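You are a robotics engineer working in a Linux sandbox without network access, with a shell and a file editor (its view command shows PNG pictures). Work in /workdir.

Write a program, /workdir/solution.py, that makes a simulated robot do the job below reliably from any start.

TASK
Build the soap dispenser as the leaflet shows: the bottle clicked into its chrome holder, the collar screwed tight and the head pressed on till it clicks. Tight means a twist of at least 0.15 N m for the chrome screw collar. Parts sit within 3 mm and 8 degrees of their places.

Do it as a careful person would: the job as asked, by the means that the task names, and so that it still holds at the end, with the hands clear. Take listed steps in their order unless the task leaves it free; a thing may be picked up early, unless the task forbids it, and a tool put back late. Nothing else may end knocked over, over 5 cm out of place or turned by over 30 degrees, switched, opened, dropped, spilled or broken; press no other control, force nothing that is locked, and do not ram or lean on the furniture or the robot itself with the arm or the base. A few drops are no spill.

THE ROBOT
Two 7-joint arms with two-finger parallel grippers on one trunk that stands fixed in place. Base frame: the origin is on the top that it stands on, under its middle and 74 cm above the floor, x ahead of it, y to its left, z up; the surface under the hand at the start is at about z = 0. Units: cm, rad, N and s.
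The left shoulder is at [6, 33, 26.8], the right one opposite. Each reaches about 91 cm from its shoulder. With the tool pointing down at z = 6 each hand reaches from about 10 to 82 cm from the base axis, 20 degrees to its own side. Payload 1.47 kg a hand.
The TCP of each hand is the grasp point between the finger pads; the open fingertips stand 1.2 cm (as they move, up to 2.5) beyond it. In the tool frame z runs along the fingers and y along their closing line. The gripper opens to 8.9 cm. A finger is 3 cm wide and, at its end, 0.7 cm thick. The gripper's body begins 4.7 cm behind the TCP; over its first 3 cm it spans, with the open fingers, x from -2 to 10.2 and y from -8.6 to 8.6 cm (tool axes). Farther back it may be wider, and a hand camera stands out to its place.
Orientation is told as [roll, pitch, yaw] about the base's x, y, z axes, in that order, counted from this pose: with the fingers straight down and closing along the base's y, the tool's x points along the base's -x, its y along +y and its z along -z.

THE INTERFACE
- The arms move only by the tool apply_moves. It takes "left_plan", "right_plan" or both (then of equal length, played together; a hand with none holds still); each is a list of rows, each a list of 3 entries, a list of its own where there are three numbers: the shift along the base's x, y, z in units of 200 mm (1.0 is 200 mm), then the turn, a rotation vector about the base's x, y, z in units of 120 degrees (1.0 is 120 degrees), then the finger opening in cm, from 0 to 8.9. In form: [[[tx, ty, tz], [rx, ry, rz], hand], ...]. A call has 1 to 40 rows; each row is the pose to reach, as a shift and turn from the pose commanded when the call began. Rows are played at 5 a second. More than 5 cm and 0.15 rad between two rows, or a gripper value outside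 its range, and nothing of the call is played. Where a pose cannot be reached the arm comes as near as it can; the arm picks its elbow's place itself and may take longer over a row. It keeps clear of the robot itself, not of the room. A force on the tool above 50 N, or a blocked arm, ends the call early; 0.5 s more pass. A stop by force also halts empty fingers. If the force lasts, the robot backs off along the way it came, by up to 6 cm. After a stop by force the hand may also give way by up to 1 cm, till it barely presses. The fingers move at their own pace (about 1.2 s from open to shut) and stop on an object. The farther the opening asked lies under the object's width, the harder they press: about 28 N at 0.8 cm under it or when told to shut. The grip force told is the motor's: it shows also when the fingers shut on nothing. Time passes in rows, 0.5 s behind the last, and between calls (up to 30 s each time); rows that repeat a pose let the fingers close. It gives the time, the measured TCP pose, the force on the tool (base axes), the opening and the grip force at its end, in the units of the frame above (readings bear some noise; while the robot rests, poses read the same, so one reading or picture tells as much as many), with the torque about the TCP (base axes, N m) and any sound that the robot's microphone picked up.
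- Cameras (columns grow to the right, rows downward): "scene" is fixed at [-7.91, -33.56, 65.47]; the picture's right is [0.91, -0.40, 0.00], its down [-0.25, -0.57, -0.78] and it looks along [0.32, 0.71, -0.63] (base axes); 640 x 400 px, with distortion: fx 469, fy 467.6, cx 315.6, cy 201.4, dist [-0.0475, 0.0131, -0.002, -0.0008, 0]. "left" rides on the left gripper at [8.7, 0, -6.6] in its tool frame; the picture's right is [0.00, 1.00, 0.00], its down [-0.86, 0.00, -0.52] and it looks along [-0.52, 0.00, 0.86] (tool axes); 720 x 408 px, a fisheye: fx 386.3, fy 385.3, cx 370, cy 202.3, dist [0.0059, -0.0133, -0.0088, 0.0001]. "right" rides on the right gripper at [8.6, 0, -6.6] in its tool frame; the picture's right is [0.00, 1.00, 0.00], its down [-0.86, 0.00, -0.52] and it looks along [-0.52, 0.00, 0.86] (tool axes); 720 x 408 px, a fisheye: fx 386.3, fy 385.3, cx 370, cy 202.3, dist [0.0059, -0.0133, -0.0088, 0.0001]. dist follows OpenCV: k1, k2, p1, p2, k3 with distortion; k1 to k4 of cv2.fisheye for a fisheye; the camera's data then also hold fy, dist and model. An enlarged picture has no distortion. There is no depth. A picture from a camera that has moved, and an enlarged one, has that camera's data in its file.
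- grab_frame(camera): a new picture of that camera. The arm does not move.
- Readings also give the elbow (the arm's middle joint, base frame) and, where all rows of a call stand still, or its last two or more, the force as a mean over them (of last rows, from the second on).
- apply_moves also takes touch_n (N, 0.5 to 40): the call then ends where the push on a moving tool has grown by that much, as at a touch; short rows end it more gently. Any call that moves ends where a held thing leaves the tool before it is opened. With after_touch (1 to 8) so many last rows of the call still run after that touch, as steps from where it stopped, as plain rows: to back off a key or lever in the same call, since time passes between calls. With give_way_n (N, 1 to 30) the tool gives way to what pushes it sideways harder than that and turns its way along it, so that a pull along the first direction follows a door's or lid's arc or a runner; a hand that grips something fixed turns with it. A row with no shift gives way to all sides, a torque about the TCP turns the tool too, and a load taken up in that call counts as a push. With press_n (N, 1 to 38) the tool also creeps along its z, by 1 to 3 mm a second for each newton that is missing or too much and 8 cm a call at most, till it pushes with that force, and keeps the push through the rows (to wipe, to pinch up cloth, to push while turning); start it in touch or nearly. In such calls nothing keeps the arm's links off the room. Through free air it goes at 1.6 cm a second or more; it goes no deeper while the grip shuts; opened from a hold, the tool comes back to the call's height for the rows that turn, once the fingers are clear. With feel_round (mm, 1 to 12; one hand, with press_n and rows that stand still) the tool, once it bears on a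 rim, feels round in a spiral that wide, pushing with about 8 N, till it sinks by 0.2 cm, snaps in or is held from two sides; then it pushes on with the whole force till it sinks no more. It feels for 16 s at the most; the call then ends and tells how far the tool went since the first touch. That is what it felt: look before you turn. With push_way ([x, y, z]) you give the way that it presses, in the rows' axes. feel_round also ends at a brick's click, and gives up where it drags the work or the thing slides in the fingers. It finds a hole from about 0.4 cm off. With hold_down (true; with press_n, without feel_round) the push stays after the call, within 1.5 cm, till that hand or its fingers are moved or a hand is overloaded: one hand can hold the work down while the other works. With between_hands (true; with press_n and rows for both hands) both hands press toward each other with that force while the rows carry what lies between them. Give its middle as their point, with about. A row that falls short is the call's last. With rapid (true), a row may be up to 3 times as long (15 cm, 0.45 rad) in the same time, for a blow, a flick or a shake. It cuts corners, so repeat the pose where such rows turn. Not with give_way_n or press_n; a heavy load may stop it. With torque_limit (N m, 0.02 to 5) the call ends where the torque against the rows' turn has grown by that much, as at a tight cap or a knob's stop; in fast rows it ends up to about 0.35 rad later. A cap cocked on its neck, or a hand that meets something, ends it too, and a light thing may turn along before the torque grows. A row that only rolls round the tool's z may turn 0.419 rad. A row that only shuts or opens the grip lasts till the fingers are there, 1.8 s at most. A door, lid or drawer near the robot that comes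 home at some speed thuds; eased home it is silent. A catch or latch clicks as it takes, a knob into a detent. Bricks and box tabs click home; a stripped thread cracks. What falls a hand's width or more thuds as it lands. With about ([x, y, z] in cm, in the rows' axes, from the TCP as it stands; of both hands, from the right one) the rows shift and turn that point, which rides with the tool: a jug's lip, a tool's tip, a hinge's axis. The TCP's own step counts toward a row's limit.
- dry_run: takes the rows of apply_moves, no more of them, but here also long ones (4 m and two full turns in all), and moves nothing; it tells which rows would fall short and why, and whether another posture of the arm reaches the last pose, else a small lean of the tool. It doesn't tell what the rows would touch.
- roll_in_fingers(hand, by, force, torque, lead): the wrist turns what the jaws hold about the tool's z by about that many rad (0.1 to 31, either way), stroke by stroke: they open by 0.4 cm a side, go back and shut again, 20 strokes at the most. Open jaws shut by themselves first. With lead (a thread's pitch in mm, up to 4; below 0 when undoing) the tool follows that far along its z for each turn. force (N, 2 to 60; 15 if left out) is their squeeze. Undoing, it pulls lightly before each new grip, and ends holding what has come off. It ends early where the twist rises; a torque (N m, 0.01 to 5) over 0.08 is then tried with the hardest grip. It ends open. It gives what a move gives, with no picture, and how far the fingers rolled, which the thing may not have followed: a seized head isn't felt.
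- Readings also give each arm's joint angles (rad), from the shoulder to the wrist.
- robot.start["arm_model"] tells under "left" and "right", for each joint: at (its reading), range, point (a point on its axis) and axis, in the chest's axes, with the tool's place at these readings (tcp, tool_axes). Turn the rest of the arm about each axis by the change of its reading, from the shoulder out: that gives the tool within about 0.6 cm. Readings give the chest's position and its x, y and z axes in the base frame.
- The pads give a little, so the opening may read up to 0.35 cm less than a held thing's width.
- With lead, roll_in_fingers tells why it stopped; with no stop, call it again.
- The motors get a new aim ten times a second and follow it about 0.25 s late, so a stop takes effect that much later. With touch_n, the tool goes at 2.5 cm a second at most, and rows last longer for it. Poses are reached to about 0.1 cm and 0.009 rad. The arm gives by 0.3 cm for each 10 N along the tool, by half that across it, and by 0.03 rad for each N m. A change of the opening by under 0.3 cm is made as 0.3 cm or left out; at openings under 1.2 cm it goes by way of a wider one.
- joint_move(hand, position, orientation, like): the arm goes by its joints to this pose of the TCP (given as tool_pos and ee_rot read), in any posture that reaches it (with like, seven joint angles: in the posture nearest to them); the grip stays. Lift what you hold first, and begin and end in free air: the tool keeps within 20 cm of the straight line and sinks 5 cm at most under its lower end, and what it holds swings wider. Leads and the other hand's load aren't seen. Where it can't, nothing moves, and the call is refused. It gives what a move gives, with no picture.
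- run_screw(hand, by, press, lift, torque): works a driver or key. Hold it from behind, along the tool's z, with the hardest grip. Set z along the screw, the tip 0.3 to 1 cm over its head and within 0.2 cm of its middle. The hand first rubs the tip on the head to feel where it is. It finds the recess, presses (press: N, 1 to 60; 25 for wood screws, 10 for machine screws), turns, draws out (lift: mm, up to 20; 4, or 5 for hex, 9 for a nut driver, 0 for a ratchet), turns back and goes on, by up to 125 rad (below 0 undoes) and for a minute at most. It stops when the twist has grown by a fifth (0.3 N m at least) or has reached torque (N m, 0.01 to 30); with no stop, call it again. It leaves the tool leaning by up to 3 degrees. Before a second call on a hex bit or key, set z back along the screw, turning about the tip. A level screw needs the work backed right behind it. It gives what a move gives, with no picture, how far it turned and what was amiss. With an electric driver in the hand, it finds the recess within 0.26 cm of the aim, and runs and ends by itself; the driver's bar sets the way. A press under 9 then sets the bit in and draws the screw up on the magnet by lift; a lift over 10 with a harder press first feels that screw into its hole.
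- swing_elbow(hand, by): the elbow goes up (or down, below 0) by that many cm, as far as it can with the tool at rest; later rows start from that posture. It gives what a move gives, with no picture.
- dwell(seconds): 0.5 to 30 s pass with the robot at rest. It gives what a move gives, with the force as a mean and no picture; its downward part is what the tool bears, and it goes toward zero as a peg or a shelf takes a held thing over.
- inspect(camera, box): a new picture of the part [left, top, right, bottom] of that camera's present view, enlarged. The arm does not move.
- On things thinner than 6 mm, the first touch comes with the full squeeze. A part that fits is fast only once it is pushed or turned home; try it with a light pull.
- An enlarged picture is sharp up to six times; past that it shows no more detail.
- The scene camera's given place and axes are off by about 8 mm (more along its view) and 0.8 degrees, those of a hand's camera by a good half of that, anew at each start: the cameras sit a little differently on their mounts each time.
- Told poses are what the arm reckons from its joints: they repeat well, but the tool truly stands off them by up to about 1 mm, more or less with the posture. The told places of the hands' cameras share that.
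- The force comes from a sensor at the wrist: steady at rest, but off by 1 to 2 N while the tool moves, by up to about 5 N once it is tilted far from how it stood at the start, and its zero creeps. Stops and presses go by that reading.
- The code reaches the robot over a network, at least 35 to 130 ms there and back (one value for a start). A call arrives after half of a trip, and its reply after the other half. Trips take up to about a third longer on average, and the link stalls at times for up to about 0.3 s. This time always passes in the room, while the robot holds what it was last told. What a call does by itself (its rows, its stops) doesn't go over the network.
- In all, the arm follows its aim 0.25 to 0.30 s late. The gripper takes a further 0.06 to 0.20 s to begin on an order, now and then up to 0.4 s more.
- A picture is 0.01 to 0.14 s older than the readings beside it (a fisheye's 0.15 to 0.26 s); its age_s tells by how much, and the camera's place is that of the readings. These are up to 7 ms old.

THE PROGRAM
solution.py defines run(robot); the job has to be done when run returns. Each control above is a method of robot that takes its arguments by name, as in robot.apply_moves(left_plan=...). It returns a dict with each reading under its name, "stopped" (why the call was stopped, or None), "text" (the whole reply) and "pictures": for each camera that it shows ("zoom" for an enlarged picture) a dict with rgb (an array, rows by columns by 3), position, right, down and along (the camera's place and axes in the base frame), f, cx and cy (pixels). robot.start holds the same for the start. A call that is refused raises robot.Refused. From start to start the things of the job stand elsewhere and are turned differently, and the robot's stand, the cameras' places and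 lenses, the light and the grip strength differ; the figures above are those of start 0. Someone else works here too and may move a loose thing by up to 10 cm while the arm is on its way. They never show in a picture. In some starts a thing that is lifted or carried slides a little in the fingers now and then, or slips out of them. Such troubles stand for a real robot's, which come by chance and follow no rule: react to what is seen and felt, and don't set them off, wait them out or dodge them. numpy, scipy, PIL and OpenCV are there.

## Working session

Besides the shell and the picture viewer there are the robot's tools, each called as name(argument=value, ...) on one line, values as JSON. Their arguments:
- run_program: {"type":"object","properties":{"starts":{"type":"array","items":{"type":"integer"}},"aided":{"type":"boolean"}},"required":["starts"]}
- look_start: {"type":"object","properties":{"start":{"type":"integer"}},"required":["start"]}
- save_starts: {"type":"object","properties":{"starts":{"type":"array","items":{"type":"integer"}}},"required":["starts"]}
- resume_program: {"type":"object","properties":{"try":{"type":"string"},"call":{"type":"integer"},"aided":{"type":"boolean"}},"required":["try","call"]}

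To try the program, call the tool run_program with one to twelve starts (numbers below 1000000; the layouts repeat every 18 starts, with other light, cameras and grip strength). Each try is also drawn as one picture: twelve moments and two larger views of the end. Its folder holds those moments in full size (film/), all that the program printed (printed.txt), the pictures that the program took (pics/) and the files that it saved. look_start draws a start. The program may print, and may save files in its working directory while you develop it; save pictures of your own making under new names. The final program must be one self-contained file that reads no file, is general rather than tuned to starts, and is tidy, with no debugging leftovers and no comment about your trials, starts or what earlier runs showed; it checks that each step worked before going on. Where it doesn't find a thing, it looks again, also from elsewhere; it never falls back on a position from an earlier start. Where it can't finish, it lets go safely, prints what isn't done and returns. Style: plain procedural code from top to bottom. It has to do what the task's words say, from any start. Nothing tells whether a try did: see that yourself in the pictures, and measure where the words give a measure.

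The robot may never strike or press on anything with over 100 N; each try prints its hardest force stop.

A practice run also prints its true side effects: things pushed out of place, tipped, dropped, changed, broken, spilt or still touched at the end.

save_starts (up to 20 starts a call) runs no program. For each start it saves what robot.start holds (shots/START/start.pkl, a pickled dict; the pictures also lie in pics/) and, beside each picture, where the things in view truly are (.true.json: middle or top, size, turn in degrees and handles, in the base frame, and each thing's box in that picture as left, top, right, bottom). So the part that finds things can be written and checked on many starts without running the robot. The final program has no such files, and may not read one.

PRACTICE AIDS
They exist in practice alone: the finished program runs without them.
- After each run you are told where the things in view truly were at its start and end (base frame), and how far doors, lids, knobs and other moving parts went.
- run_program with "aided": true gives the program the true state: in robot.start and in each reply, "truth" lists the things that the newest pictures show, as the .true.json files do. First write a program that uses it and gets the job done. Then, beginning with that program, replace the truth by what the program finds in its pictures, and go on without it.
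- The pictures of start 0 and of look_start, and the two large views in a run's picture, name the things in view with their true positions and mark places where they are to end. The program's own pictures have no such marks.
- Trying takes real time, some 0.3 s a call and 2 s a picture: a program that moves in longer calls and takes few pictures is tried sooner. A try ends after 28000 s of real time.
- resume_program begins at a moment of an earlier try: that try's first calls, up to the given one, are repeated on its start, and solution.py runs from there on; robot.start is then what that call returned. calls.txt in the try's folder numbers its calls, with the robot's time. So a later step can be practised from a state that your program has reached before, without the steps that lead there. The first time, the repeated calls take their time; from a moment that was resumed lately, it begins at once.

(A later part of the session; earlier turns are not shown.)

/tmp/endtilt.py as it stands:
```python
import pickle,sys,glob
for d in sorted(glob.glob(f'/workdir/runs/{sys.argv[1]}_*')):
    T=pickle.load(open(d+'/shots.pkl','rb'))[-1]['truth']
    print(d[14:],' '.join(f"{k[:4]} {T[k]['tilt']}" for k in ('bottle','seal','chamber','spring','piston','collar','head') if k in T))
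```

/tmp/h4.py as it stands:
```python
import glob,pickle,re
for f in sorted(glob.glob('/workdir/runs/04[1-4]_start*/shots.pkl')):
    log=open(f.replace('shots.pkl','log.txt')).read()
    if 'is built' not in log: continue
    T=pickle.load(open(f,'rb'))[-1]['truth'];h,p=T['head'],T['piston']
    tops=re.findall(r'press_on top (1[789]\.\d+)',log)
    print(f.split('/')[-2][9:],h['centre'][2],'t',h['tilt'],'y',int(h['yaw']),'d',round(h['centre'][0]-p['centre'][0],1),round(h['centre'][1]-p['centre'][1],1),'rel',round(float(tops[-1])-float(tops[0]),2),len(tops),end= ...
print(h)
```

```bash
cd /workdir && cat dev/src/f_scene.py dev/src/g_plan.py
```

```text
# ---------------------------------------------------------------- the survey

def calibrate(hand):
    """Finds the hand's camera mount, and gives the pictures of the fingers that it rests on."""
    pictures = []
    for opening, box in ((1.8, (250, 168, 490, 408)), (4.5, (250, 168, 490, 408)), (8.9, (166, 0, 574, 408))):
        grip(hand, opening)
        pictures.append(look(hand, box=box))
    if fit_mount(hand, pictures) < 0.2:
        mounts[hand] = CAMERA_MOUNT
        raise RuntimeError(f"the {hand} camera does not show the fingers")
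    return pictures


def best_guess(name, pictures, low, high, enough=0.85):
    """The score and pose of the likeliest sighting in an area. One that is refuted, or in another part, counts less."""
    best = 0.0, None
    others = [put(places[other], SHAPES[other]["skin"]) for other in PARTS if other in places and other != name]
    for degrees in RESTS[name]:
        found = guesses(name, degrees, pictures, low, high)
        if name in ON_BOARD and "board" in places:
            found += [seek(name, places["board"] @ ON_BOARD[name], pictures, spread)
                      for spread in ([0.2, 0.2, 0, 0, 0, 0], [0.1 * SHAPES[name]["height"]] * 2 + [0.1, 0.2, 0.2, 0])]
        for score, pose in found:
            middle = middle_of(name, pose)
            doubts = sum(length(middle - spot) < 1.5 for other, spot in refuted if other == name)
            doubts += any(length(points - middle).min() < 0.8 for points in others)
            best = max(best, (score * 0.6 ** doubts, pose), key=lambda guess: guess[0])
        if best[0] > enough * USUAL_SCORE[name]:
            break
    return best


def true_up(pictures, finger_pictures, things):
    """Corrects both camera mounts so that all pictures agree on the things."""
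    fingers = [(picture, finger_shape(picture["opening"])) for picture in finger_pictures]

    def moved(change):
        return {name: nudged(pose, step) for (name, pose), step in zip({**mounts, **things}.items(), change.reshape(-1, 6))}

    def sightings(change):
        poses = moved(change)
        return ([(p, shape, inverse(poses[p["hand"]])) for p, shape in fingers]
                + [(p, SHAPES[name], inverse(p["tool"] @ poses[p["hand"]]) @ poses[name]) for p in pictures for name in things])

    spread = [0.1, 0.1, 0.1, 0.01, 0.01, 0.01] * 2 + [1, 1, 0, 0, 0, 0.03] * len(things)
    poses = moved(adjust(sightings, spread, np.geomspace(0.8, 0.02, 24)))
    mounts.update({hand: poses[hand] for hand in SIDE})


def work_area(ahead=27):
    """Opposite corners of the part of the table round the holder."""
    x, y = places["holder"][:2, 3]
    return (1, y - 46), (x + ahead, y + 46)


def read_survey(pictures, finger_pictures):
    """Enters into 'places' all that the pictures show of the things not yet built in; gives those plainly seen."""
    plain = set()
    for name in set(places) - {"stand", "holder", "leaflet", *built}:
        del places[name]
    if finger_pictures:
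        things = {name: best_guess(name, pictures, (8, -60), (55, 60)) for name in ("holder", "seal", "collar")}
        true_up(pictures, finger_pictures, {name: pose for name, (score, pose) in things.items() if score > 0.25})
    for name in places:
        cover_thing(pictures, name)
    for name in RESTS:
        if name in places:
            continue
        if name == "holder":
            score, pose = best_guess(name, pictures, (8, -45), (50, 45))
        elif name in ON_BOARD and name not in taken and "board" in places:
            score, pose = 1, places["board"] @ ON_BOARD[name]
        else:
            score, pose = best_guess(name, pictures, *work_area(45 if name == "leaflet" else 30))
        if score > 0.45 * USUAL_SCORE[name]:
            places[name] = pose
            cover_thing(pictures, name)
        elif name in ("holder", "leaflet"):
            raise RuntimeError(f"the {name} is not in sight")
        if score > 0.7 * USUAL_SCORE[name]:
            plain.add(name)
        if name == "board":
            state["bags"] = find_bags(pictures)
            for picture in pictures:
                cover_balls(picture, state["bags"])
    x, y = places["holder"][:2, 3]
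    state["room"] = np.array([[-50, y - 86], [x + 42, y + 95]])
    return plain


def survey():
    """Looks over the whole table with both hands, each time from somewhat other places."""
    pictures, finger_pictures = [], []
    first = "holder" not in places
    for hand, side in SIDE.items():
        for x, y in ((27, 46), (33, 26), (27, 7)):
            grip(hand, 8.9)
            view_from(hand, np.array([x, y * side, 0]) + (not first) * random.uniform(-4, 4, 3) * [1, 1, 0], 52, (0, 0.2))
            pictures.append(look(hand))
        if first:
            finger_pictures += calibrate(hand)
    for picture in pictures:
        cover_hand(picture)
    return read_survey(pictures, finger_pictures)


def comb_table(name):
    """Seeks a part from nearer by, stretch by stretch, from the holder outward."""
    holder = places["holder"][:3, 3]
    spots = np.array([[x, holder[1] + y, 0] for y in (0, 22, -22, 44, -44) for x in (holder[0] + 12, holder[0] / 2)])
    best = 0.5 * USUAL_SCORE[name], places.pop(name, None)
    for spot in spots + random.uniform(-3, 3, spots.shape) * LEVEL:
        try:
            pictures = [look_past_hand(view(spot, 29))]
        except RuntimeError:
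            continue
        cover_others(pictures, name)
        best = max(best, best_guess(name, pictures, spot[:2] - 18, spot[:2] + 18), key=lambda guess: guess[0])
        if best[0] > 0.75 * max(USUAL_SCORE[name], 0.4):
            break
    if best[1] is None:
        raise RuntimeError(f"the {name} is not in sight")
    places[name] = best[1]


def find_missing(name):
    """Seeks this part, and any that was lost in handling, unless their places are known."""
    missing = [part for part in PARTS if part not in places and part in {name, *taken}]
    plain = survey() if missing else ()
    for part in missing:
        if part not in plain:
            comb_table(part)
    if name not in places:
        comb_table(name)


# ---------------------------------------------------------------- choosing a grasp

# part -> the bands by which it may be gripped, the best first: low end, high end and width
BANDS = {"bottle": [(0.5, 8.5, 5.8)], "seal": [(0.6, 0.9, 3.8)], "chamber": [(7.3, 10.6, 2.22), (2.5, 5.6, 0.53)],
         "ball": [(0.5, 0.6, 1.1)], "spring": [(0.1, 2.5, 1.58)], "piston": [(1.8, 5.75, 1.0)],
         "collar": [(0.0, 2.35, 4.55)], "head": [(2.52, 2.66, 3.12), (0.1, 1.6, 1.69)]}

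# part -> how far under its width the fingers are told to close
SQUEEZE = {"bottle": 0.8, "seal": 0.3, "chamber": 0.8, "ball": 0.5, "spring": 0.4, "piston": 0.8,
           "collar": 0.85, "head": 1.6}

# part -> the height up to which the fingers must leave it free, so that it can go in
FREE_END = {"bottle": 3.9, "seal": 0.3, "chamber": 6.2, "ball": 0.0, "spring": 0.85, "piston": 2.3,
            "collar": -0.5, "head": -1.0}

# part -> heights of its lowest point: where it first meets the dispenser, where it is let go, and at home
HEIGHTS = {"bottle": (3.9, 0.6, 0.52), "seal": (11.9, 11.8, 11.32), "chamber": (12.2, 6.2, 1.53),
           "ball": (12.7, 12.7, 8.15), "spring": (12.55, 11.85, 8.5), "piston": (12.55, 10.6, 10.6),
           "collar": (17.4, 11.0, 10.3), "head": (17.4, 16.9, 16.27)}


def equal_poses(name, pose):
    """All poses in which the part looks as it does in this one, in steps of 15 degrees."""
    if name in ROUND:
        axis = UP if name == "ball" else pose[:3, 2] * (-1 if name == "spring" and pose[2, 2] < 0 else 1)
        level = unit(np.cross(axis, X) if abs(axis[2]) > 0.99 else np.cross(UP, axis))
        pose = frame(middle_of(name, pose) - axis * SHAPES[name]["height"] / 2, np.c_[np.cross(level, axis), level, axis])
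    poses = pose @ yawed(np.arange(0, 360, {"head": 360, "bottle": 90}.get(name, 15)) * DEGREE)
    if name == "spring" and tilt(pose) > 1:
        poses = np.concatenate([poses, poses @ frame(2.6 * UP, FINGERS_DOWN)])
    return poses


def holds(name, band, axes, free):
    """Poses of the part between the pads that leave its lower end free, and how firm each is."""
    low, high, width = band
    tip = fingertip(width)
    spots = np.mgrid[-4:4.1:0.125, 0:1, tip - 3:tip + 3.5:0.1].reshape(3, -1).T
    poses = frame(spots - axes[:, 2] * (low + high) / 2, axes)
    x, _, z = put(poses, np.outer(np.linspace(low, high, 30), UP)).T
    inset = np.minimum(1.46 - abs(x), 1.87 - abs(z - tip + 2))
    firm = ((inset > 0.08).mean(0) * max(1, (high - low) / 2.6)).clip(0, 1) * (inset.max(0) / 0.3).clip(0, 1)
    good = (firm > 0.3) & (put(inverse(poses), np.array([[-1.5, 0, tip], [1.5, 0, tip]]))[..., 2].min(1) > free)
    firm *= 0.75 + 0.25 * inset.max(0).clip(0, 1) - 0.05 * abs(x[inset.argmax(0), range(len(spots))])
    poses, firm = poses[good], firm[good]
    wider = SHAPES[name]["points"] @ axes.T
    wider = wider[abs(wider[:, 1]) > width / 2 + 0.05] * [1, 0, 1]
    x, _, z = (poses[:, None, :3, 3] + wider[spaced(wider, 0.15)]).T
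    room = np.maximum(abs(x) - 1.5, z - tip).min(0, initial=0.3)
    firm = (firm + room) * (room > 0.12)
    order = np.argsort(-firm)[:np.count_nonzero(firm)]
    order = order[np.sort(spaced(poses[order, :3, 3] * [0.3, 0, 1], 0.009 * np.sqrt(len(order))))]
    return poses[order], firm[order]


def lean(poses):
    """How far the fingers point away from straight down."""
    return np.pi - tilt(poses)


def worth_of(gap):
    return 1.5 * np.clip(gap, 0, 0.35) + 0.1 * np.clip(gap, 0, 1.5) - 9 * (gap < 0.1)


def grasps(name, band, goals, free, balls):
    """Rows (merit, tool pose, part in the tool frame) of the grasps that have room and can serve a goal."""
    width, own = band[2], with_radius(SHAPES[name]["skin"], 0)
    starts, found = equal_poses(name, places[name]), []
    balls = np.vstack([balls[length(balls[:, :3] - places[name][:3, 3]) < 30], KEEP_OUT])
    for pitch, spin in np.mgrid[-130:131:10, 0:360:15 if name == "head" else 360].reshape(2, -1).T * DEGREE:
        axes = turn(-pitch * Y) @ FINGERS_DOWN @ turn(spin * UP)
        back = frame(axes=axes.T)
        here, there = (ends[(lean(ends @ back) < 1.6) & (abs((ends @ back)[:, 2, 1]) < 0.55)]
                       for ends in (starts, goals))
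        poses, firm = holds(name, band, axes, free) if len(here) and len(there) else ((), ())
        if not len(poses):
            continue
        room = 2 * hand_gaps(inverse(poses), width + 1, own, -99)
        merit = firm + room.clip(0, 0.35) - 0.4 * lean(there @ back).min() ** 2 + 0.2 * min(pitch, 0)
        merit -= 0.4 * abs(axes[1, 1]) * (name == "head")
        tools, merit = inverse(poses[room > 0.15]), merit[room > 0.15]
        for start in here:
            over_table = hand_gaps(start @ tools, width, own[:0])
            hope, best = merit + worth_of(over_table), (-3, 0)
            for k in np.argsort(-hope):
                if hope[k] > best[0] + 0.03:
                    wide, shut = (hand_gaps(start @ tools[k:k + 1], width + more, balls)[0] for more in (1, 0))
                    best = max(best, (min(hope[k], merit[k] + worth_of(min(wide, shut + 0.1))), k))
            if best[0] > -3:
                pose = start @ tools[best[1]]
                found.append((best[0] - 0.4 * lean(pose) ** 2, pose, inverse(tools[best[1]])))
    return sorted(found, key=lambda row: -row[0])[:400]


def clear_ways(hand, opening, pose, posture, grasp, balls, lifts):
    """Yields shifts along which the hand can leave a grasp, first up and then straight on, with the last posture."""
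    back, axis = -pose[:3, 2], (pose @ grasp)[:3, 2]
    out = unit((pose[:3, 3] - [6, 33 * SIDE[hand], 0]) * LEVEL)
    ways = unit(np.array([UP, UP + back, back, UP + 0.5 * out, UP + X, UP + axis, 0.2 * UP + axis, axis, UP - axis]))
    for lift in lifts:
        for way in ways[ways[:, 2] > 0.1]:
            shifts = lift * UP + np.outer([0, 0.5, 1, 1.5, 2, 3, 4, 5, 6, 7, 8], way)
            angles, reached = solve(hand, shifted(pose, shifts), np.tile(posture, (len(shifts), 1)))
            if reached.all() and robot_gaps(hand, angles, opening, balls).min() > 0.06:
                yield shifts, angles[-1]


def comes_free(name, shifts, balls):
    """Whether the part can follow these shifts from where it lies."""
    part, gaps = cKDTree(put(places[name], SHAPES[name]["skin"])), []
    for shift in (STILL, *shifts[2:]):
        centres, radii = balls[:, :3] - shift, balls[:, 3]
        near = length(centres - centres.clip(part.mins, part.maxes)) - radii < 0.7
        gaps.append((part.query(centres[near])[0] - radii[near]).min(initial=0.7))
    return min(gaps[1:]) > min(0.2, gaps[0] - 0.03 + 0.1 * (gaps[0] < 0.1)) and gaps[-1] > 0.6


def hover(name):
    """How far above the place where it is let go a part is brought first."""
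    return HEIGHTS[name][0] - HEIGHTS[name][1] + 4


def landing(hand, name, opening, grasp, goals, balls):
    """The handiest of the goals for a part that is held so: its cost, the tool's pose there and the posture above."""
    poses = goals @ inverse(grasp)
    above, strain = postures(hand, shifted(poses, hover(name) * UP))
    below, reached = solve(hand, poses, above)
    strain = np.where(reached, strain + 0.02 * length(above - joints(hand)), np.inf)
    best = np.inf, None, None
    for k in np.argsort(strain):
        if strain[k] < best[0]:
            gap = robot_gaps(hand, np.linspace(below[k], above[k], 3), opening, balls)
            cost = strain[k] + (0.4 - gap[0]).clip(0) + 0.4 * (2 - gap[2]).clip(0)
            if gap.min() > 0.08 and cost < best[0] and in_reach(hand, poses[k]):
                best = cost, poses[k], above[k]
    return best


def best_plan(name, width, rows, goals):
    """The best of these grasps by which either hand can bring the part to one of the goals, or None."""
    balls, opening = {hand: obstacles(hand, name) for hand in SIDE}, width + 1
    own, options, plans = with_radius(put(places[name], SHAPES[name]["skin"]), 0), [], []
    for hand in SIDE if rows else ():
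        angles, strain = postures(hand, np.array([row[1] for row in rows]))
        merits = np.array([row[0] for row in rows]) - 0.25 * (strain + 0.03 * length(angles - joints(hand)))
        order = np.argsort(-merits)[:np.isfinite(merits).sum()]
        options += [(merits[k], hand, angles[k], *rows[k][1:]) for k in (*order[:40], *order[40::7])]
    for merit, hand, posture, pose, grasp in sorted(options, key=lambda option: -option[0]):
        if robot_gaps(hand, posture[None], opening, balls[hand])[0] < 0.06:
            continue
        setting = hand, opening, pose, posture, grasp, balls[hand]
        way, above = next(((shifts[-1], end) for shifts, end in clear_ways(*setting, [0])
                           if hand_gaps(shifted(pose, shifts), opening, own).min() > 0.05), (None, None))
        out = next((shifts for shifts, _ in clear_ways(*setting, [0, 0.7]) if comes_free(name, shifts, balls[hand])), None)
        if way is not None and out is not None and in_reach(hand, pose) and in_reach(hand, shifted(pose, way)):
            cost = landing(hand, name, opening, grasp, goals, balls[hand])[0]
            if cost < np.inf and travel(hand, shifted(pose, way), above, rehearse=opening):
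                plans.append(dict(merit=merit - 0.25 * cost, hand=hand, width=width, pose=pose, grasp=grasp,
                                  way=way, posture=above, out=out))
        if len(plans) == 3:
            break
    return max(plans, key=lambda plan: plan["merit"], default=None)


def plan_grasp(name, goals, free):
    """A plan to bring the part to one of the goals, or None. Firm grasps come first, then roomier ones."""
    best = None
    for band in BANDS[name]:
        for margin in (0, 0.5):
            rows = grasps(name, band, goals, free, obstacles(None, name) + [0, 0, 0, margin])
            plan = best_plan(name, band[2], rows, goals)
            if plan and (not best or plan["merit"] > best["merit"] + 0.3):
                best = plan
            if best and best["merit"] > 0:
                return best
    return best


def in_dispenser(height):
    """The pose of a part at that height over the holder, the head's nozzle toward the robot."""
    poses = shifted(places["holder"], height * UP) @ yawed(np.arange(4) * np.pi / 2)
    return poses[poses[:, 0, 1].argmax()]


def entry_poses(name):
    return equal_poses(name, in_dispenser(HEIGHTS[name][1]))


def free_places(name, rest):
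    """Poses of the part at that rest on a few open stretches of the table, its top never toward the leaflet."""
    low, high = work_area(18)
    spots = np.mgrid[20:high[0]:2, low[1]:high[1]:2, 0:1].reshape(3, -1).T * 1.0
    balls = np.vstack([obstacles(None, name), with_radius(in_dispenser(15)[:3, 3], 3)])
    room = (cdist(spots[:, :2], balls[:, :2]) - balls[:, 3] - 0.5 * balls[:, 2].clip(0, 22)).min(1)
    spots = spots[np.argsort(0.03 * length(spots - places[name][:3, 3]) - room.clip(0, 10))]
    chosen = {0, (length(spots - spots[0]) > 20).argmax()}
    if held:
        stretch = length(spots - [6, 33 * SIDE[held["hand"]], 0])
        chosen |= {(abs(stretch - easy) < 7).argmax() for easy in (35, 49)}
    poses = yawed(np.arange(12) * np.pi / 6) @ rest
    if tilt(rest) > 0.1:
        poses = np.concatenate([poses, poses @ yawed(np.pi)])
    return np.concatenate([shifted(poses[poses[:, 0, 2] < 0.3], spots[k] + 0.05 * UP) for k in chosen])
```

run_program(starts=[102,90,91,92,93,94,99,101,105,106,107], aided=true)

```text
start 102: the program ran to its end; ended at 966 s after 790 calls; force stops 0; side effects: none; picture: runs/045_start102/film.png
truly, at the start (base frame, cm): blue neck seal middle [9.8, 18.1, 0.5], turned -52.0 degrees; white pump chamber middle [31.2, -23.3, 1.0], turned -23.0 degrees; steel valve ball middle [16.2, -25.0, 2.5], turned -92.0 degrees; steel pump spring middle [19.8, -8.8, 1.8], turned 120.0 degrees; green pump piston middle [20.8, -27.9, 4.2], turned -92.0 degrees; frosted square bottle middle [14.8, 6.4, 2.9], turned 70.0 degrees; chrome screw collar middle [28.1, 12.8, 1.7], turned 114.0 degrees; chrome pump head middle [10.6, -8.5, 1.4], turned 130.0 degrees; leaflet middle [53.9, -19.0, 13.3], turned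 -84.0 degrees; pump parts board middle [18.4, -32.1, 4.4], turned -92.0 degrees; wash bag middle [38.4, -61.8, 6.3], turned 6.0 degrees; wash bag middle [38.5, 44.1, 6.3], turned -6.0 degrees
truly, at the end (base frame, cm): blue neck seal middle [20.0, -8.9, 11.8], turned 20.0 degrees; white pump chamber middle [19.9, -9.0, 7.0], turned -69.0 degrees; steel valve ball middle [19.9, -9.0, 8.7], turned 11.0 degrees; steel pump spring middle [19.9, -9.0, 9.8], turned 121.0 degrees; green pump piston middle [19.9, -9.0, 14.0], turned -138.0 degrees; frosted square bottle middle [19.9, -9.0, 6.2], turned -2.0 degrees; chrome screw collar middle [19.9, -9.0, 12.0], turned 89.0 degrees; chrome pump head middle [18.3, -9.0, 17.7], turned -90.0 degrees; wash bag middle [38.5, 44.1, 6.3], turned -6.0 degrees; wash bag middle [38.4, -61.8, 6.3], turned 6.0 degrees
The dispenser is built.

start 90: the program ran to its end; ended at 1098 s after 1045 calls; force stops 0; side effects: none; picture: runs/045_start90/film.png
truly, at the start (base frame, cm): blue neck seal middle [28.0, 31.1, 0.5], turned 54.0 degrees; white pump chamber middle [9.2, 17.7, 1.0], turned -171.0 degrees; steel valve ball middle [14.3, 2.6, 2.5], turned -77.0 degrees; steel pump spring middle [15.4, 9.9, 1.3], turned 132.0 degrees; green pump piston middle [19.4, 0.9, 4.2], turned -77.0 degrees; frosted square bottle middle [22.3, 41.1, 2.9], turned 3.0 degrees; chrome screw collar middle [33.1, 46.6, 1.7], turned 88.0 degrees; chrome pump head middle [29.2, 18.4, 1.4], turned -174.0 degrees; leaflet middle [48.9, 21.9, 13.3], turned -96.0 degrees; wash bag middle [38.5, 74.1, 6.3], turned -6.0 degrees; pump parts board middle [18.3, -3.6, 4.4], turned -77.0 degrees; wash bag middle [38.4,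 -31.8, 6.3], turned 6.0 degrees
truly, at the end (base frame, cm): blue neck seal middle [20.0, 21.0, 11.8], turned -41.0 degrees; steel pump spring middle [20.0, 21.0, 9.8], turned -108.0 degrees; green pump piston middle [20.0, 21.0, 14.0], turned -159.0 degrees; frosted square bottle middle [20.0, 21.0, 6.2], turned -4.0 degrees; chrome screw collar middle [20.0, 21.0, 12.0], turned -2.0 degrees; chrome pump head middle [18.3, 21.0, 17.7], turned -90.0 degrees; wash bag middle [38.4, -31.8, 6.3], turned 6.0 degrees
Mishap: the right hand cannot come down on the dispenser
The dispenser is built.

start 91: the program ran to its end; ended at 1028 s after 876 calls; force stops 0; side effects: none; picture: runs/045_start91/film.png
truly, at the start (base frame, cm): blue neck seal middle [41.7, 24.3, 0.5], turned -21.0 degrees; white pump chamber middle [31.0, 20.4, 2.6], turned -128.0 degrees; steel valve ball middle [15.4, 11.0, 2.5], turned -82.0 degrees; steel pump spring middle [23.5, 14.4, 0.8], turned 106.0 degrees; green pump piston middle [20.4, 8.9, 4.2], turned -82.0 degrees; frosted square bottle middle [39.2, 37.9, 2.9], turned -94.0 degrees; chrome screw collar middle [38.8, 15.5, 1.7], turned 153.0 degrees; chrome pump head middle [30.5, 6.9, 1.4], turned -51.0 degrees; leaflet middle [60.2, 15.4, 13.3], turned -95.0 degrees; wash bag middle [48.5, 74.1, 6.3], turned -6.0 degrees; pump parts board middle [18.8, 4.4, 4.4], turned -82.0 degrees; wash bag middle [48.4, -31.8, 6.3], turned 6.0 degrees
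truly, at the end (base frame, cm): blue neck seal middle [30.0, 21.0, 11.8], turned -40.0 degrees; white pump chamber middle [30.0, 21.0, 7.0], turned -135.0 degrees; steel valve ball middle [30.0, 21.0, 8.7], turned 34.0 degrees; steel pump spring middle [30.0, 21.0, 9.8], turned -50.0 degrees; green pump piston middle [30.0, 21.0, 14.0], turned -94.0 degrees; frosted square bottle middle [30.0, 21.0, 6.2], turned 86.0 degrees; chrome screw collar middle [30.0, 21.0, 12.0], turned 145.0 degrees; chrome pump head middle [28.3, 21.0, 17.7], turned -90.0 degrees
The dispenser is built.

start 92: the program ran to its end; ended at 936 s after 808 calls; force stops 0; side effects: none; picture: runs/045_start92/film.png
truly, at the start (base frame, cm): blue neck seal middle [31.8, 38.0, 0.5], turned 35.0 degrees; white pump chamber middle [31.3, 16.8, 1.0], turned -66.0 degrees; steel valve ball middle [18.3, 3.8, 2.5], turned -110.0 degrees; steel pump spring middle [13.3, -11.2, 2.1], turned -146.0 degrees; green pump piston middle [21.6, -0.5, 4.2], turned -110.0 degrees; frosted square bottle middle [25.9, 56.6, 2.9], turned 61.0 degrees; chrome screw collar middle [4.7, 18.1, 1.7], turned 142.0 degrees; chrome pump head middle [13.7, 14.1, 1.4], turned -136.0 degrees; leaflet middle [50.6, 27.2, 13.3], turned -91.0 degrees; wash bag middle [38.5, 74.1, 6.3], turned -6.0 degrees; pump parts board middle [18.1, -3.6, 4.4], turned -110.0 degrees; wash bag middle [38.4, -31.8, 6.3], turned 6.0 degrees
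truly, at the end (base frame, cm): blue neck seal middle [20.0, 21.0, 11.8], turned -36.0 degrees; white pump chamber middle [20.0, 21.0, 7.0], turned -111.0 degrees; green pump piston middle [20.0, 21.0, 14.0], turned 175.0 degrees; frosted square bottle middle [20.0, 21.0, 6.2], turned 0.0 degrees; chrome screw collar middle [20.0, 21.0, 12.0], turned 177.0 degrees; chrome pump head middle [18.3, 21.0, 17.7], turned -90.0 degrees; wash bag middle [38.4, -31.8, 6.3], turned 6.0 degrees
The dispenser is built.

start 93: the program ran to its end; ended at 983 s after 835 calls; force stops 0; side effects: none; picture: runs/045_start93/film.png
truly, at the start (base frame, cm): blue neck seal middle [33.0, -8.3, 0.5], turned -1.0 degrees; white pump chamber middle [23.4, -11.7, 0.9], turned 47.0 degrees; steel valve ball middle [18.0, -37.7, 2.5], turned -62.0 degrees; steel pump spring middle [19.7, -2.8, 1.3], turned -49.0 degrees; green pump piston middle [23.4, -38.0, 4.2], turned -62.0 degrees; frosted square bottle middle [35.6, -21.7, 2.9], turned -60.0 degrees; chrome screw collar middle [29.7, 18.6, 1.7], turned 14.0 degrees; chrome pump head middle [28.4, -30.5, 1.4], turned -88.0 degrees; leaflet middle [55.0, -15.1, 13.3], turned -90.0 degrees; wash bag middle [38.4, -71.8, 6.3], turned 6.0 degrees; pump parts board middle [23.4, -42.8, 4.4], turned -62.0 degrees
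truly, at the end (base frame, cm): blue neck seal middle [20.0, -19.1, 11.8], turned -5.0 degrees; white pump chamber middle [20.0, -19.0, 7.0], turned -137.0 degrees; steel valve ball middle [20.0, -19.0, 8.7], turned -5.0 degrees; steel pump spring middle [20.0, -19.0, 9.8], turned -56.0 degrees; green pump piston middle [20.0, -19.0, 14.0], turned -38.0 degrees; frosted square bottle middle [20.0, -19.0, 6.2], turned 0.0 degrees; chrome screw collar middle [20.0, -19.0, 12.0], turned 9.0 degrees; chrome pump head middle [18.3, -19.0, 17.7], turned -89.0 degrees; wash bag middle [38.5, 34.1, 6.3], turned -6.0 degrees; pump parts board middle [23.3, -42.7, 4.4], turned -62.0 degrees
Mishap: the seal has slipped out of the fingers
The dispenser is built.

start 94: the program ran to its end; ended at 1059 s after 843 calls; force stops 0; side effects: none; picture: runs/045_start94/film.png
truly, at the start (base frame, cm): blue neck seal middle [35.9, -28.2, 0.5], turned 27.0 degrees; white pump chamber middle [19.0, -30.0, 1.0], turned -124.0 degrees; steel valve ball middle [19.9, -41.4, 2.5], turned -100.0 degrees; steel pump spring middle [21.8, -14.9, 1.3], turned 75.0 degrees; green pump piston middle [23.9, -45.0, 4.2], turned -100.0 degrees; frosted square bottle middle [14.3, 1.9, 2.9], turned -70.0 degrees; chrome screw collar middle [15.2, -16.4, 1.7], turned 111.0 degrees; chrome pump head middle [38.6, -20.3, 1.4], turned -161.0 degrees; leaflet middle [55.3, -13.9, 13.3], turned -84.0 degrees; pump parts board middle [21.0, -48.7, 4.4], turned -100.0 degrees; wash bag middle [43.4, -76.8, 6.3], turned 6.0 degrees; wash bag middle [43.5, 29.1, 6.3], turned -6.0 degrees
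truly, at the end (base frame, cm): blue neck seal middle [25.0, -24.0, 11.8], turned 38.0 degrees; white pump chamber middle [25.0, -24.0, 7.0], turned -157.0 degrees; steel valve ball middle [25.0, -24.0, 8.7], turned -46.0 degrees; steel pump spring middle [25.0, -24.1, 9.8], turned -16.0 degrees; green pump piston middle [25.0, -24.0, 14.0], turned -75.0 degrees; frosted square bottle middle [25.0, -24.0, 6.2], turned 87.0 degrees; chrome screw collar middle [25.0, -24.0, 12.0], turned 102.0 degrees; chrome pump head middle [23.3, -24.0, 17.7], turned -90.0 degrees; pump parts board middle [21.0, -48.7, 4.4], turned -100.0 degrees
The dispenser is built.

start 99: the program ran to its end; ended at 978 s after 856 calls; force stops 0; side effects: none; picture: runs/045_start99/film.png
truly, at the start (base frame, cm): blue neck seal middle [14.2, 56.7, 0.5], turned -112.0 degrees; white pump chamber middle [17.1, 31.0, 1.0], turned 153.0 degrees; steel valve ball middle [20.3, 10.5, 2.5], turned -123.0 degrees; steel pump spring middle [19.5, 3.5, 2.1], turned -19.0 degrees; green pump piston middle [22.6, 5.6, 4.2], turned -123.0 degrees; frosted square bottle middle [30.2, 36.0, 2.9], turned -97.0 degrees; chrome screw collar middle [43.3, 52.3, 1.7], turned -100.0 degrees; chrome pump head middle [12.4, 20.2, 1.4], turned 45.0 degrees; leaflet middle [54.1, 15.4, 13.3], turned -86.0 degrees; wash bag middle [43.5, 79.1, 6.3], turned -6.0 degrees; wash bag middle [43.4, -26.8, 6.3], turned 6.0 degrees; pump parts board middle [18.5, 3.3, 4.4], turned -123.0 degrees
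truly, at the end (base frame, cm): blue neck seal middle [25.0, 26.0, 11.8], turned 153.0 degrees; white pump chamber middle [25.0, 26.0, 7.0], turned -70.0 degrees; steel valve ball middle [25.0, 26.0, 8.7], turned -116.0 degrees; steel pump spring middle [25.0, 26.0, 9.8], turned -28.0 degrees; green pump piston middle [25.0, 26.0, 14.0], turned -113.0 degrees; frosted square bottle middle [25.0, 26.0, 6.2], turned -94.0 degrees; chrome screw collar middle [25.0, 26.0, 12.0], turned -149.0 degrees; chrome pump head middle [23.3, 26.0, 17.7], turned -90.0 degrees
The dispenser is built.

start 101: the program ran to its end; ended at 995 s after 828 calls; force stops 0; side effects: none; picture: runs/045_start101/film.png
truly, at the start (base frame, cm): blue neck seal middle [21.4, 2.4, 0.5], turned -105.0 degrees; white pump chamber middle [30.4, -20.2, 0.9], turned -156.0 degrees; steel valve ball middle [20.2, -23.3, 2.5], turned -92.0 degrees; steel pump spring middle [5.1, -17.7, 1.3], turned -22.0 degrees; green pump piston middle [24.7, -26.3, 4.2], turned -92.0 degrees; frosted square bottle middle [10.7, -6.4, 2.9], turned -119.0 degrees; chrome screw collar middle [27.7, 10.5, 1.7], turned 28.0 degrees; chrome pump head middle [18.8, -15.6, 1.4], turned 85.0 degrees; leaflet middle [53.4, -3.3, 13.3], turned -93.0 degrees; wash bag middle [38.4, -61.8, 6.3], turned 6.0 degrees; pump parts board middle [22.4, -30.4, 4.4], turned -92.0 degrees
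truly, at the end (base frame, cm): blue neck seal middle [20.0, -9.0, 11.7], turned -109.0 degrees; white pump chamber middle [20.0, -9.0, 7.0], turned 16.0 degrees; steel valve ball middle [20.0, -9.0, 8.7], turned -81.0 degrees; green pump piston middle [20.0, -9.0, 14.0], turned -83.0 degrees; frosted square bottle middle [20.0, -9.0, 6.2], turned 86.0 degrees; chrome screw collar middle [20.0, -9.0, 12.0], turned 14.0 degrees; chrome pump head middle [18.3, -9.0, 17.8], turned -90.0 degrees; wash bag middle [38.5, 44.1, 6.3], turned -6.0 degrees; wash bag middle [38.4, -61.8, 6.3], turned 6.0 degrees
Mishap: the head does not go in as it is held
The dispenser is built.

start 105: the program ran to its end; ended at 920 s after 800 calls; force stops 0; side effects: none; picture: runs/045_start105/film.png
truly, at the start (base frame, cm): blue neck seal middle [30.5, -6.0, 0.5], turned -176.0 degrees; white pump chamber middle [49.7, -42.4, 1.0], turned -34.0 degrees; steel valve ball middle [27.6, -33.7, 2.5], turned -84.0 degrees; steel pump spring middle [15.8, -31.1, 1.3], turned -63.0 degrees; green pump piston middle [32.5, -35.9, 4.2], turned -84.0 degrees; frosted square bottle middle [14.6, -10.1, 2.9], turned -178.0 degrees; chrome screw collar middle [48.5, -11.3, 1.7], turned -8.0 degrees; chrome pump head middle [44.8, -25.7, 1.4], turned -121.0 degrees; pump parts board middle [30.8, -40.4, 4.4], turned -84.0 degrees; leaflet middle [64.0, -8.2, 13.3], turned -86.0 degrees; wash bag middle [48.4, -71.8, 6.3], turned 6.0 degrees
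truly, at the end (base frame, cm): blue neck seal middle [29.9, -19.0, 11.8], turned 169.0 degrees; white pump chamber middle [30.0, -19.1, 7.0], turned -121.0 degrees; steel valve ball middle [30.0, -19.1, 8.7], turned -32.0 degrees; steel pump spring middle [29.9, -19.1, 9.8], turned -55.0 degrees; green pump piston middle [30.0, -19.0, 14.0], turned -84.0 degrees; frosted square bottle middle [30.0, -19.0, 6.2], turned 0.0 degrees; chrome screw collar middle [30.0, -19.0, 12.0], turned -14.0 degrees; chrome pump head middle [28.3, -19.1, 17.7], turned -90.0 degrees; pump parts board middle [30.8, -40.4, 4.4], turned -84.0 degrees
The dispenser is built.

start 106: the program ran to its end; ended at 1061 s after 837 calls; force stops 0; side effects: none; picture: runs/045_start106/film.png
truly, at the start (base frame, cm): blue neck seal middle [29.7, 0.9, 0.5], turned 93.0 degrees; white pump chamber middle [22.3, 11.0, 1.0], turned -61.0 degrees; steel valve ball middle [17.4, -4.9, 2.5], turned -111.0 degrees; steel pump spring middle [35.9, -28.9, 1.3], turned 95.0 degrees; green pump piston middle [20.7, -9.2, 4.2], turned -111.0 degrees; frosted square bottle middle [17.6, 13.6, 2.9], turned 113.0 degrees; chrome screw collar middle [28.7, 31.0, 1.7], turned -38.0 degrees; chrome pump head middle [30.1, 10.2, 1.4], turned 170.0 degrees; leaflet middle [58.5, 1.0, 13.3], turned -89.0 degrees; pump parts board middle [17.2, -12.3, 4.4], turned -111.0 degrees; wash bag middle [43.4, -46.8, 6.3], turned 6.0 degrees
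truly, at the end (base frame, cm): blue neck seal middle [25.0, 6.0, 11.8], turned 109.0 degrees; white pump chamber middle [24.9, 5.9, 7.0], turned 53.0 degrees; steel valve ball middle [24.9, 5.9, 8.7], turned -35.0 degrees; steel pump spring middle [25.0, 6.0, 9.8], turned 165.0 degrees; green pump piston middle [25.0, 6.0, 14.0], turned -105.0 degrees; frosted square bottle middle [25.0, 6.0, 6.2], turned -4.0 degrees; chrome screw collar middle [25.0, 6.0, 12.0], turned -61.0 degrees; chrome pump head middle [23.3, 6.0, 17.7], turned -91.0 degrees; wash bag middle [43.4, -46.8, 6.3], turned 6.0 degrees; wash bag middle [43.5, 59.1, 6.3], turned -6.0 degrees
Mishap: the chamber has slipped out of the fingers
The dispenser is built.

start 107: the program ran to its end; ended at 916 s after 752 calls; force stops 0; side effects: none; picture: runs/045_start107/film.png
truly, at the start (base frame, cm): blue neck seal middle [44.2, 13.5, 0.5], turned 166.0 degrees; white pump chamber middle [17.3, -7.3, 1.0], turned 5.0 degrees; steel valve ball middle [39.0, 2.4, 2.5], turned -90.0 degrees; steel pump spring middle [17.8, 8.2, 1.3], turned -69.0 degrees; green pump piston middle [43.6, -0.4, 4.2], turned -90.0 degrees; frosted square bottle middle [21.6, 21.9, 2.9], turned 53.0 degrees; chrome screw collar middle [20.4, 32.8, 1.7], turned 158.0 degrees; chrome pump head middle [38.3, 20.2, 1.4], turned -113.0 degrees; wash bag middle [48.5, 64.1, 6.3], turned -6.0 degrees; pump parts board middle [41.3, -4.6, 4.4], turned -90.0 degrees; leaflet middle [62.1, 13.2, 13.3], turned -85.0 degrees
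truly, at the end (base frame, cm): blue neck seal middle [30.0, 11.0, 11.8], turned 149.0 degrees; steel valve ball middle [30.0, 11.0, 8.7], turned -163.0 degrees; steel pump spring middle [30.0, 11.0, 9.8], turned -97.0 degrees; green pump piston middle [29.9, 11.0, 14.0], turned -92.0 degrees; frosted square bottle middle [29.9, 11.0, 6.2], turned -91.0 degrees; chrome screw collar middle [29.9, 11.0, 12.0], turned 140.0 degrees; chrome pump head middle [28.3, 11.1, 17.7], turned -91.0 degrees; wash bag middle [48.4, -41.8, 6.3], turned 6.0 degrees
The dispenser is built.
```

```bash
cd /workdir && cp -r dev/src dev/src_bak6 && sed -i 's/04\[1-4\]/045/' /tmp/h4.py && python /tmp/h4.py; python /tmp/endtilt.py 045; grep -n "PRINT\|MOVED" runs/045_start*/log.txt | cut -c1-170
```

```text
101 17.8 t 1 y -90 d -1.7 0.0 rel 1.79 2 | 102 17.7 t 1 y -90 d -1.6 0.0 rel 1.71 2 | 105 17.7 t 3 y -90 d -1.7 -0.1 rel 1.76 2 | 106 17.7 t 0 y -91 d -1.7 0.0 rel 1.72 2 | 107 17.7 t 1 y -91 d -1.6 0.1 rel 1.66 2 | 90 17.7 t 1 y -90 d -1.7 0.0 rel 1.74 2 | 91 17.7 t 1 y -90 d -1.7 0.0 rel 1.74 3 | 92 17.7 t 0 y -90 d -1.7 0.0 rel 1.74 2 | 93 17.7 t 1 y -89 d -1.7 0.0 rel 1.7 2 | 94 17.7 t 1 y -90 d -1.7 0.0 rel 1.75 3 | 99 17.7 t 1 y -90 d -1.7 0.0 rel 1.73 3 | {'name': 'chrome pump head', 'centre': [23.3, 26.0, 17.7], 'size': [3.1, 6.5, 2.8], 'yaw': -90.0, 'tilt': 1, 'foot_top_z': [16.3, 19.1], 'n': 852}
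045_start101 bott 0 seal 0 cham 0 spri 0 pist 0 coll 0 head 1
045_start102 bott 0 seal 0 cham 0 spri 0 pist 0 coll 0 head 1
045_start105 bott 0 seal 0 cham 0 spri 0 pist 0 coll 0 head 3
045_start106 bott 0 seal 0 cham 0 spri 0 pist 0 coll 0 head 0
045_start107 bott 0 seal 0 cham 0 spri 0 pist 0 coll 0 head 1
045_start90 bott 0 seal 0 cham 0 spri 0 pist 0 coll 0 head 1
045_start91 bott 0 seal 0 cham 0 spri 0 pist 0 coll 0 head 1
045_start92 bott 0 seal 0 cham 0 spri 0 pist 0 coll 0 head 0
045_start93 bott 0 seal 0 cham 0 spri 0 pist 0 coll 0 head 1
045_start94 bott 0 seal 0 cham 0 spri 0 pist 0 coll 0 head 1
045_start99 bott 0 seal 0 cham 0 spri 0 pist 0 coll 0 head 1
runs/045_start101/log.txt:521:[690] PRINT Mishap: the head does not go in as it is held
runs/045_start101/log.txt:636:[828] PRINT The dispenser is built.
runs/045_start102/log.txt:602:[790] PRINT The dispenser is built.
runs/045_start105/log.txt:585:[800] PRINT The dispenser is built.
runs/045_start106/log.txt:88:[125] PRINT Mishap: the chamber has slipped out of the fingers
runs/045_start106/log.txt:621:[837] PRINT The dispenser is built.
runs/045_start107/log.txt:361:[506] MOVED collar [20.4, 32.8, 1.7] -> [26.2, 30.7, 1.7] since call 505
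runs/045_start107/log.txt:363:[509] MOVED collar [26.2, 30.7, 1.7] -> [27.6, 30.2, 1.7] since call 507
runs/045_start107/log.txt:546:[752] PRINT The dispenser is built.
runs/045_start90/log.txt:188:[314] PRINT Mishap: the right hand cannot come down on the dispenser
runs/045_start90/log.txt:322:[523] MOVED spring [15.4, 9.9, 1.3] -> [14.1, 16.0, 1.3] since call 522
runs/045_start90/log.txt:711:[1045] PRINT The dispenser is built.
runs/045_start91/log.txt:82:[139] MOVED bottle [39.2, 37.9, 2.9] -> [40.1, 40.9, 2.9] since call 137
runs/045_start91/log.txt:84:[140] MOVED bottle [40.1, 40.9, 2.9] -> [40.6, 42.7, 2.9] since call 139
runs/045_start91/log.txt:658:[876] PRINT The dispenser is built.
runs/045_start92/log.txt:601:[808] PRINT The dispenser is built.
runs/045_start93/log.txt:118:[171] PRINT Mishap: the seal has slipped out of the fingers
runs/045_start93/log.txt:634:[835] PRINT The dispenser is built.
runs/045_start94/log.txt:626:[843] PRINT The dispenser is built.
runs/045_start99/log.txt:661:[856] PRINT The dispenser is built.
```

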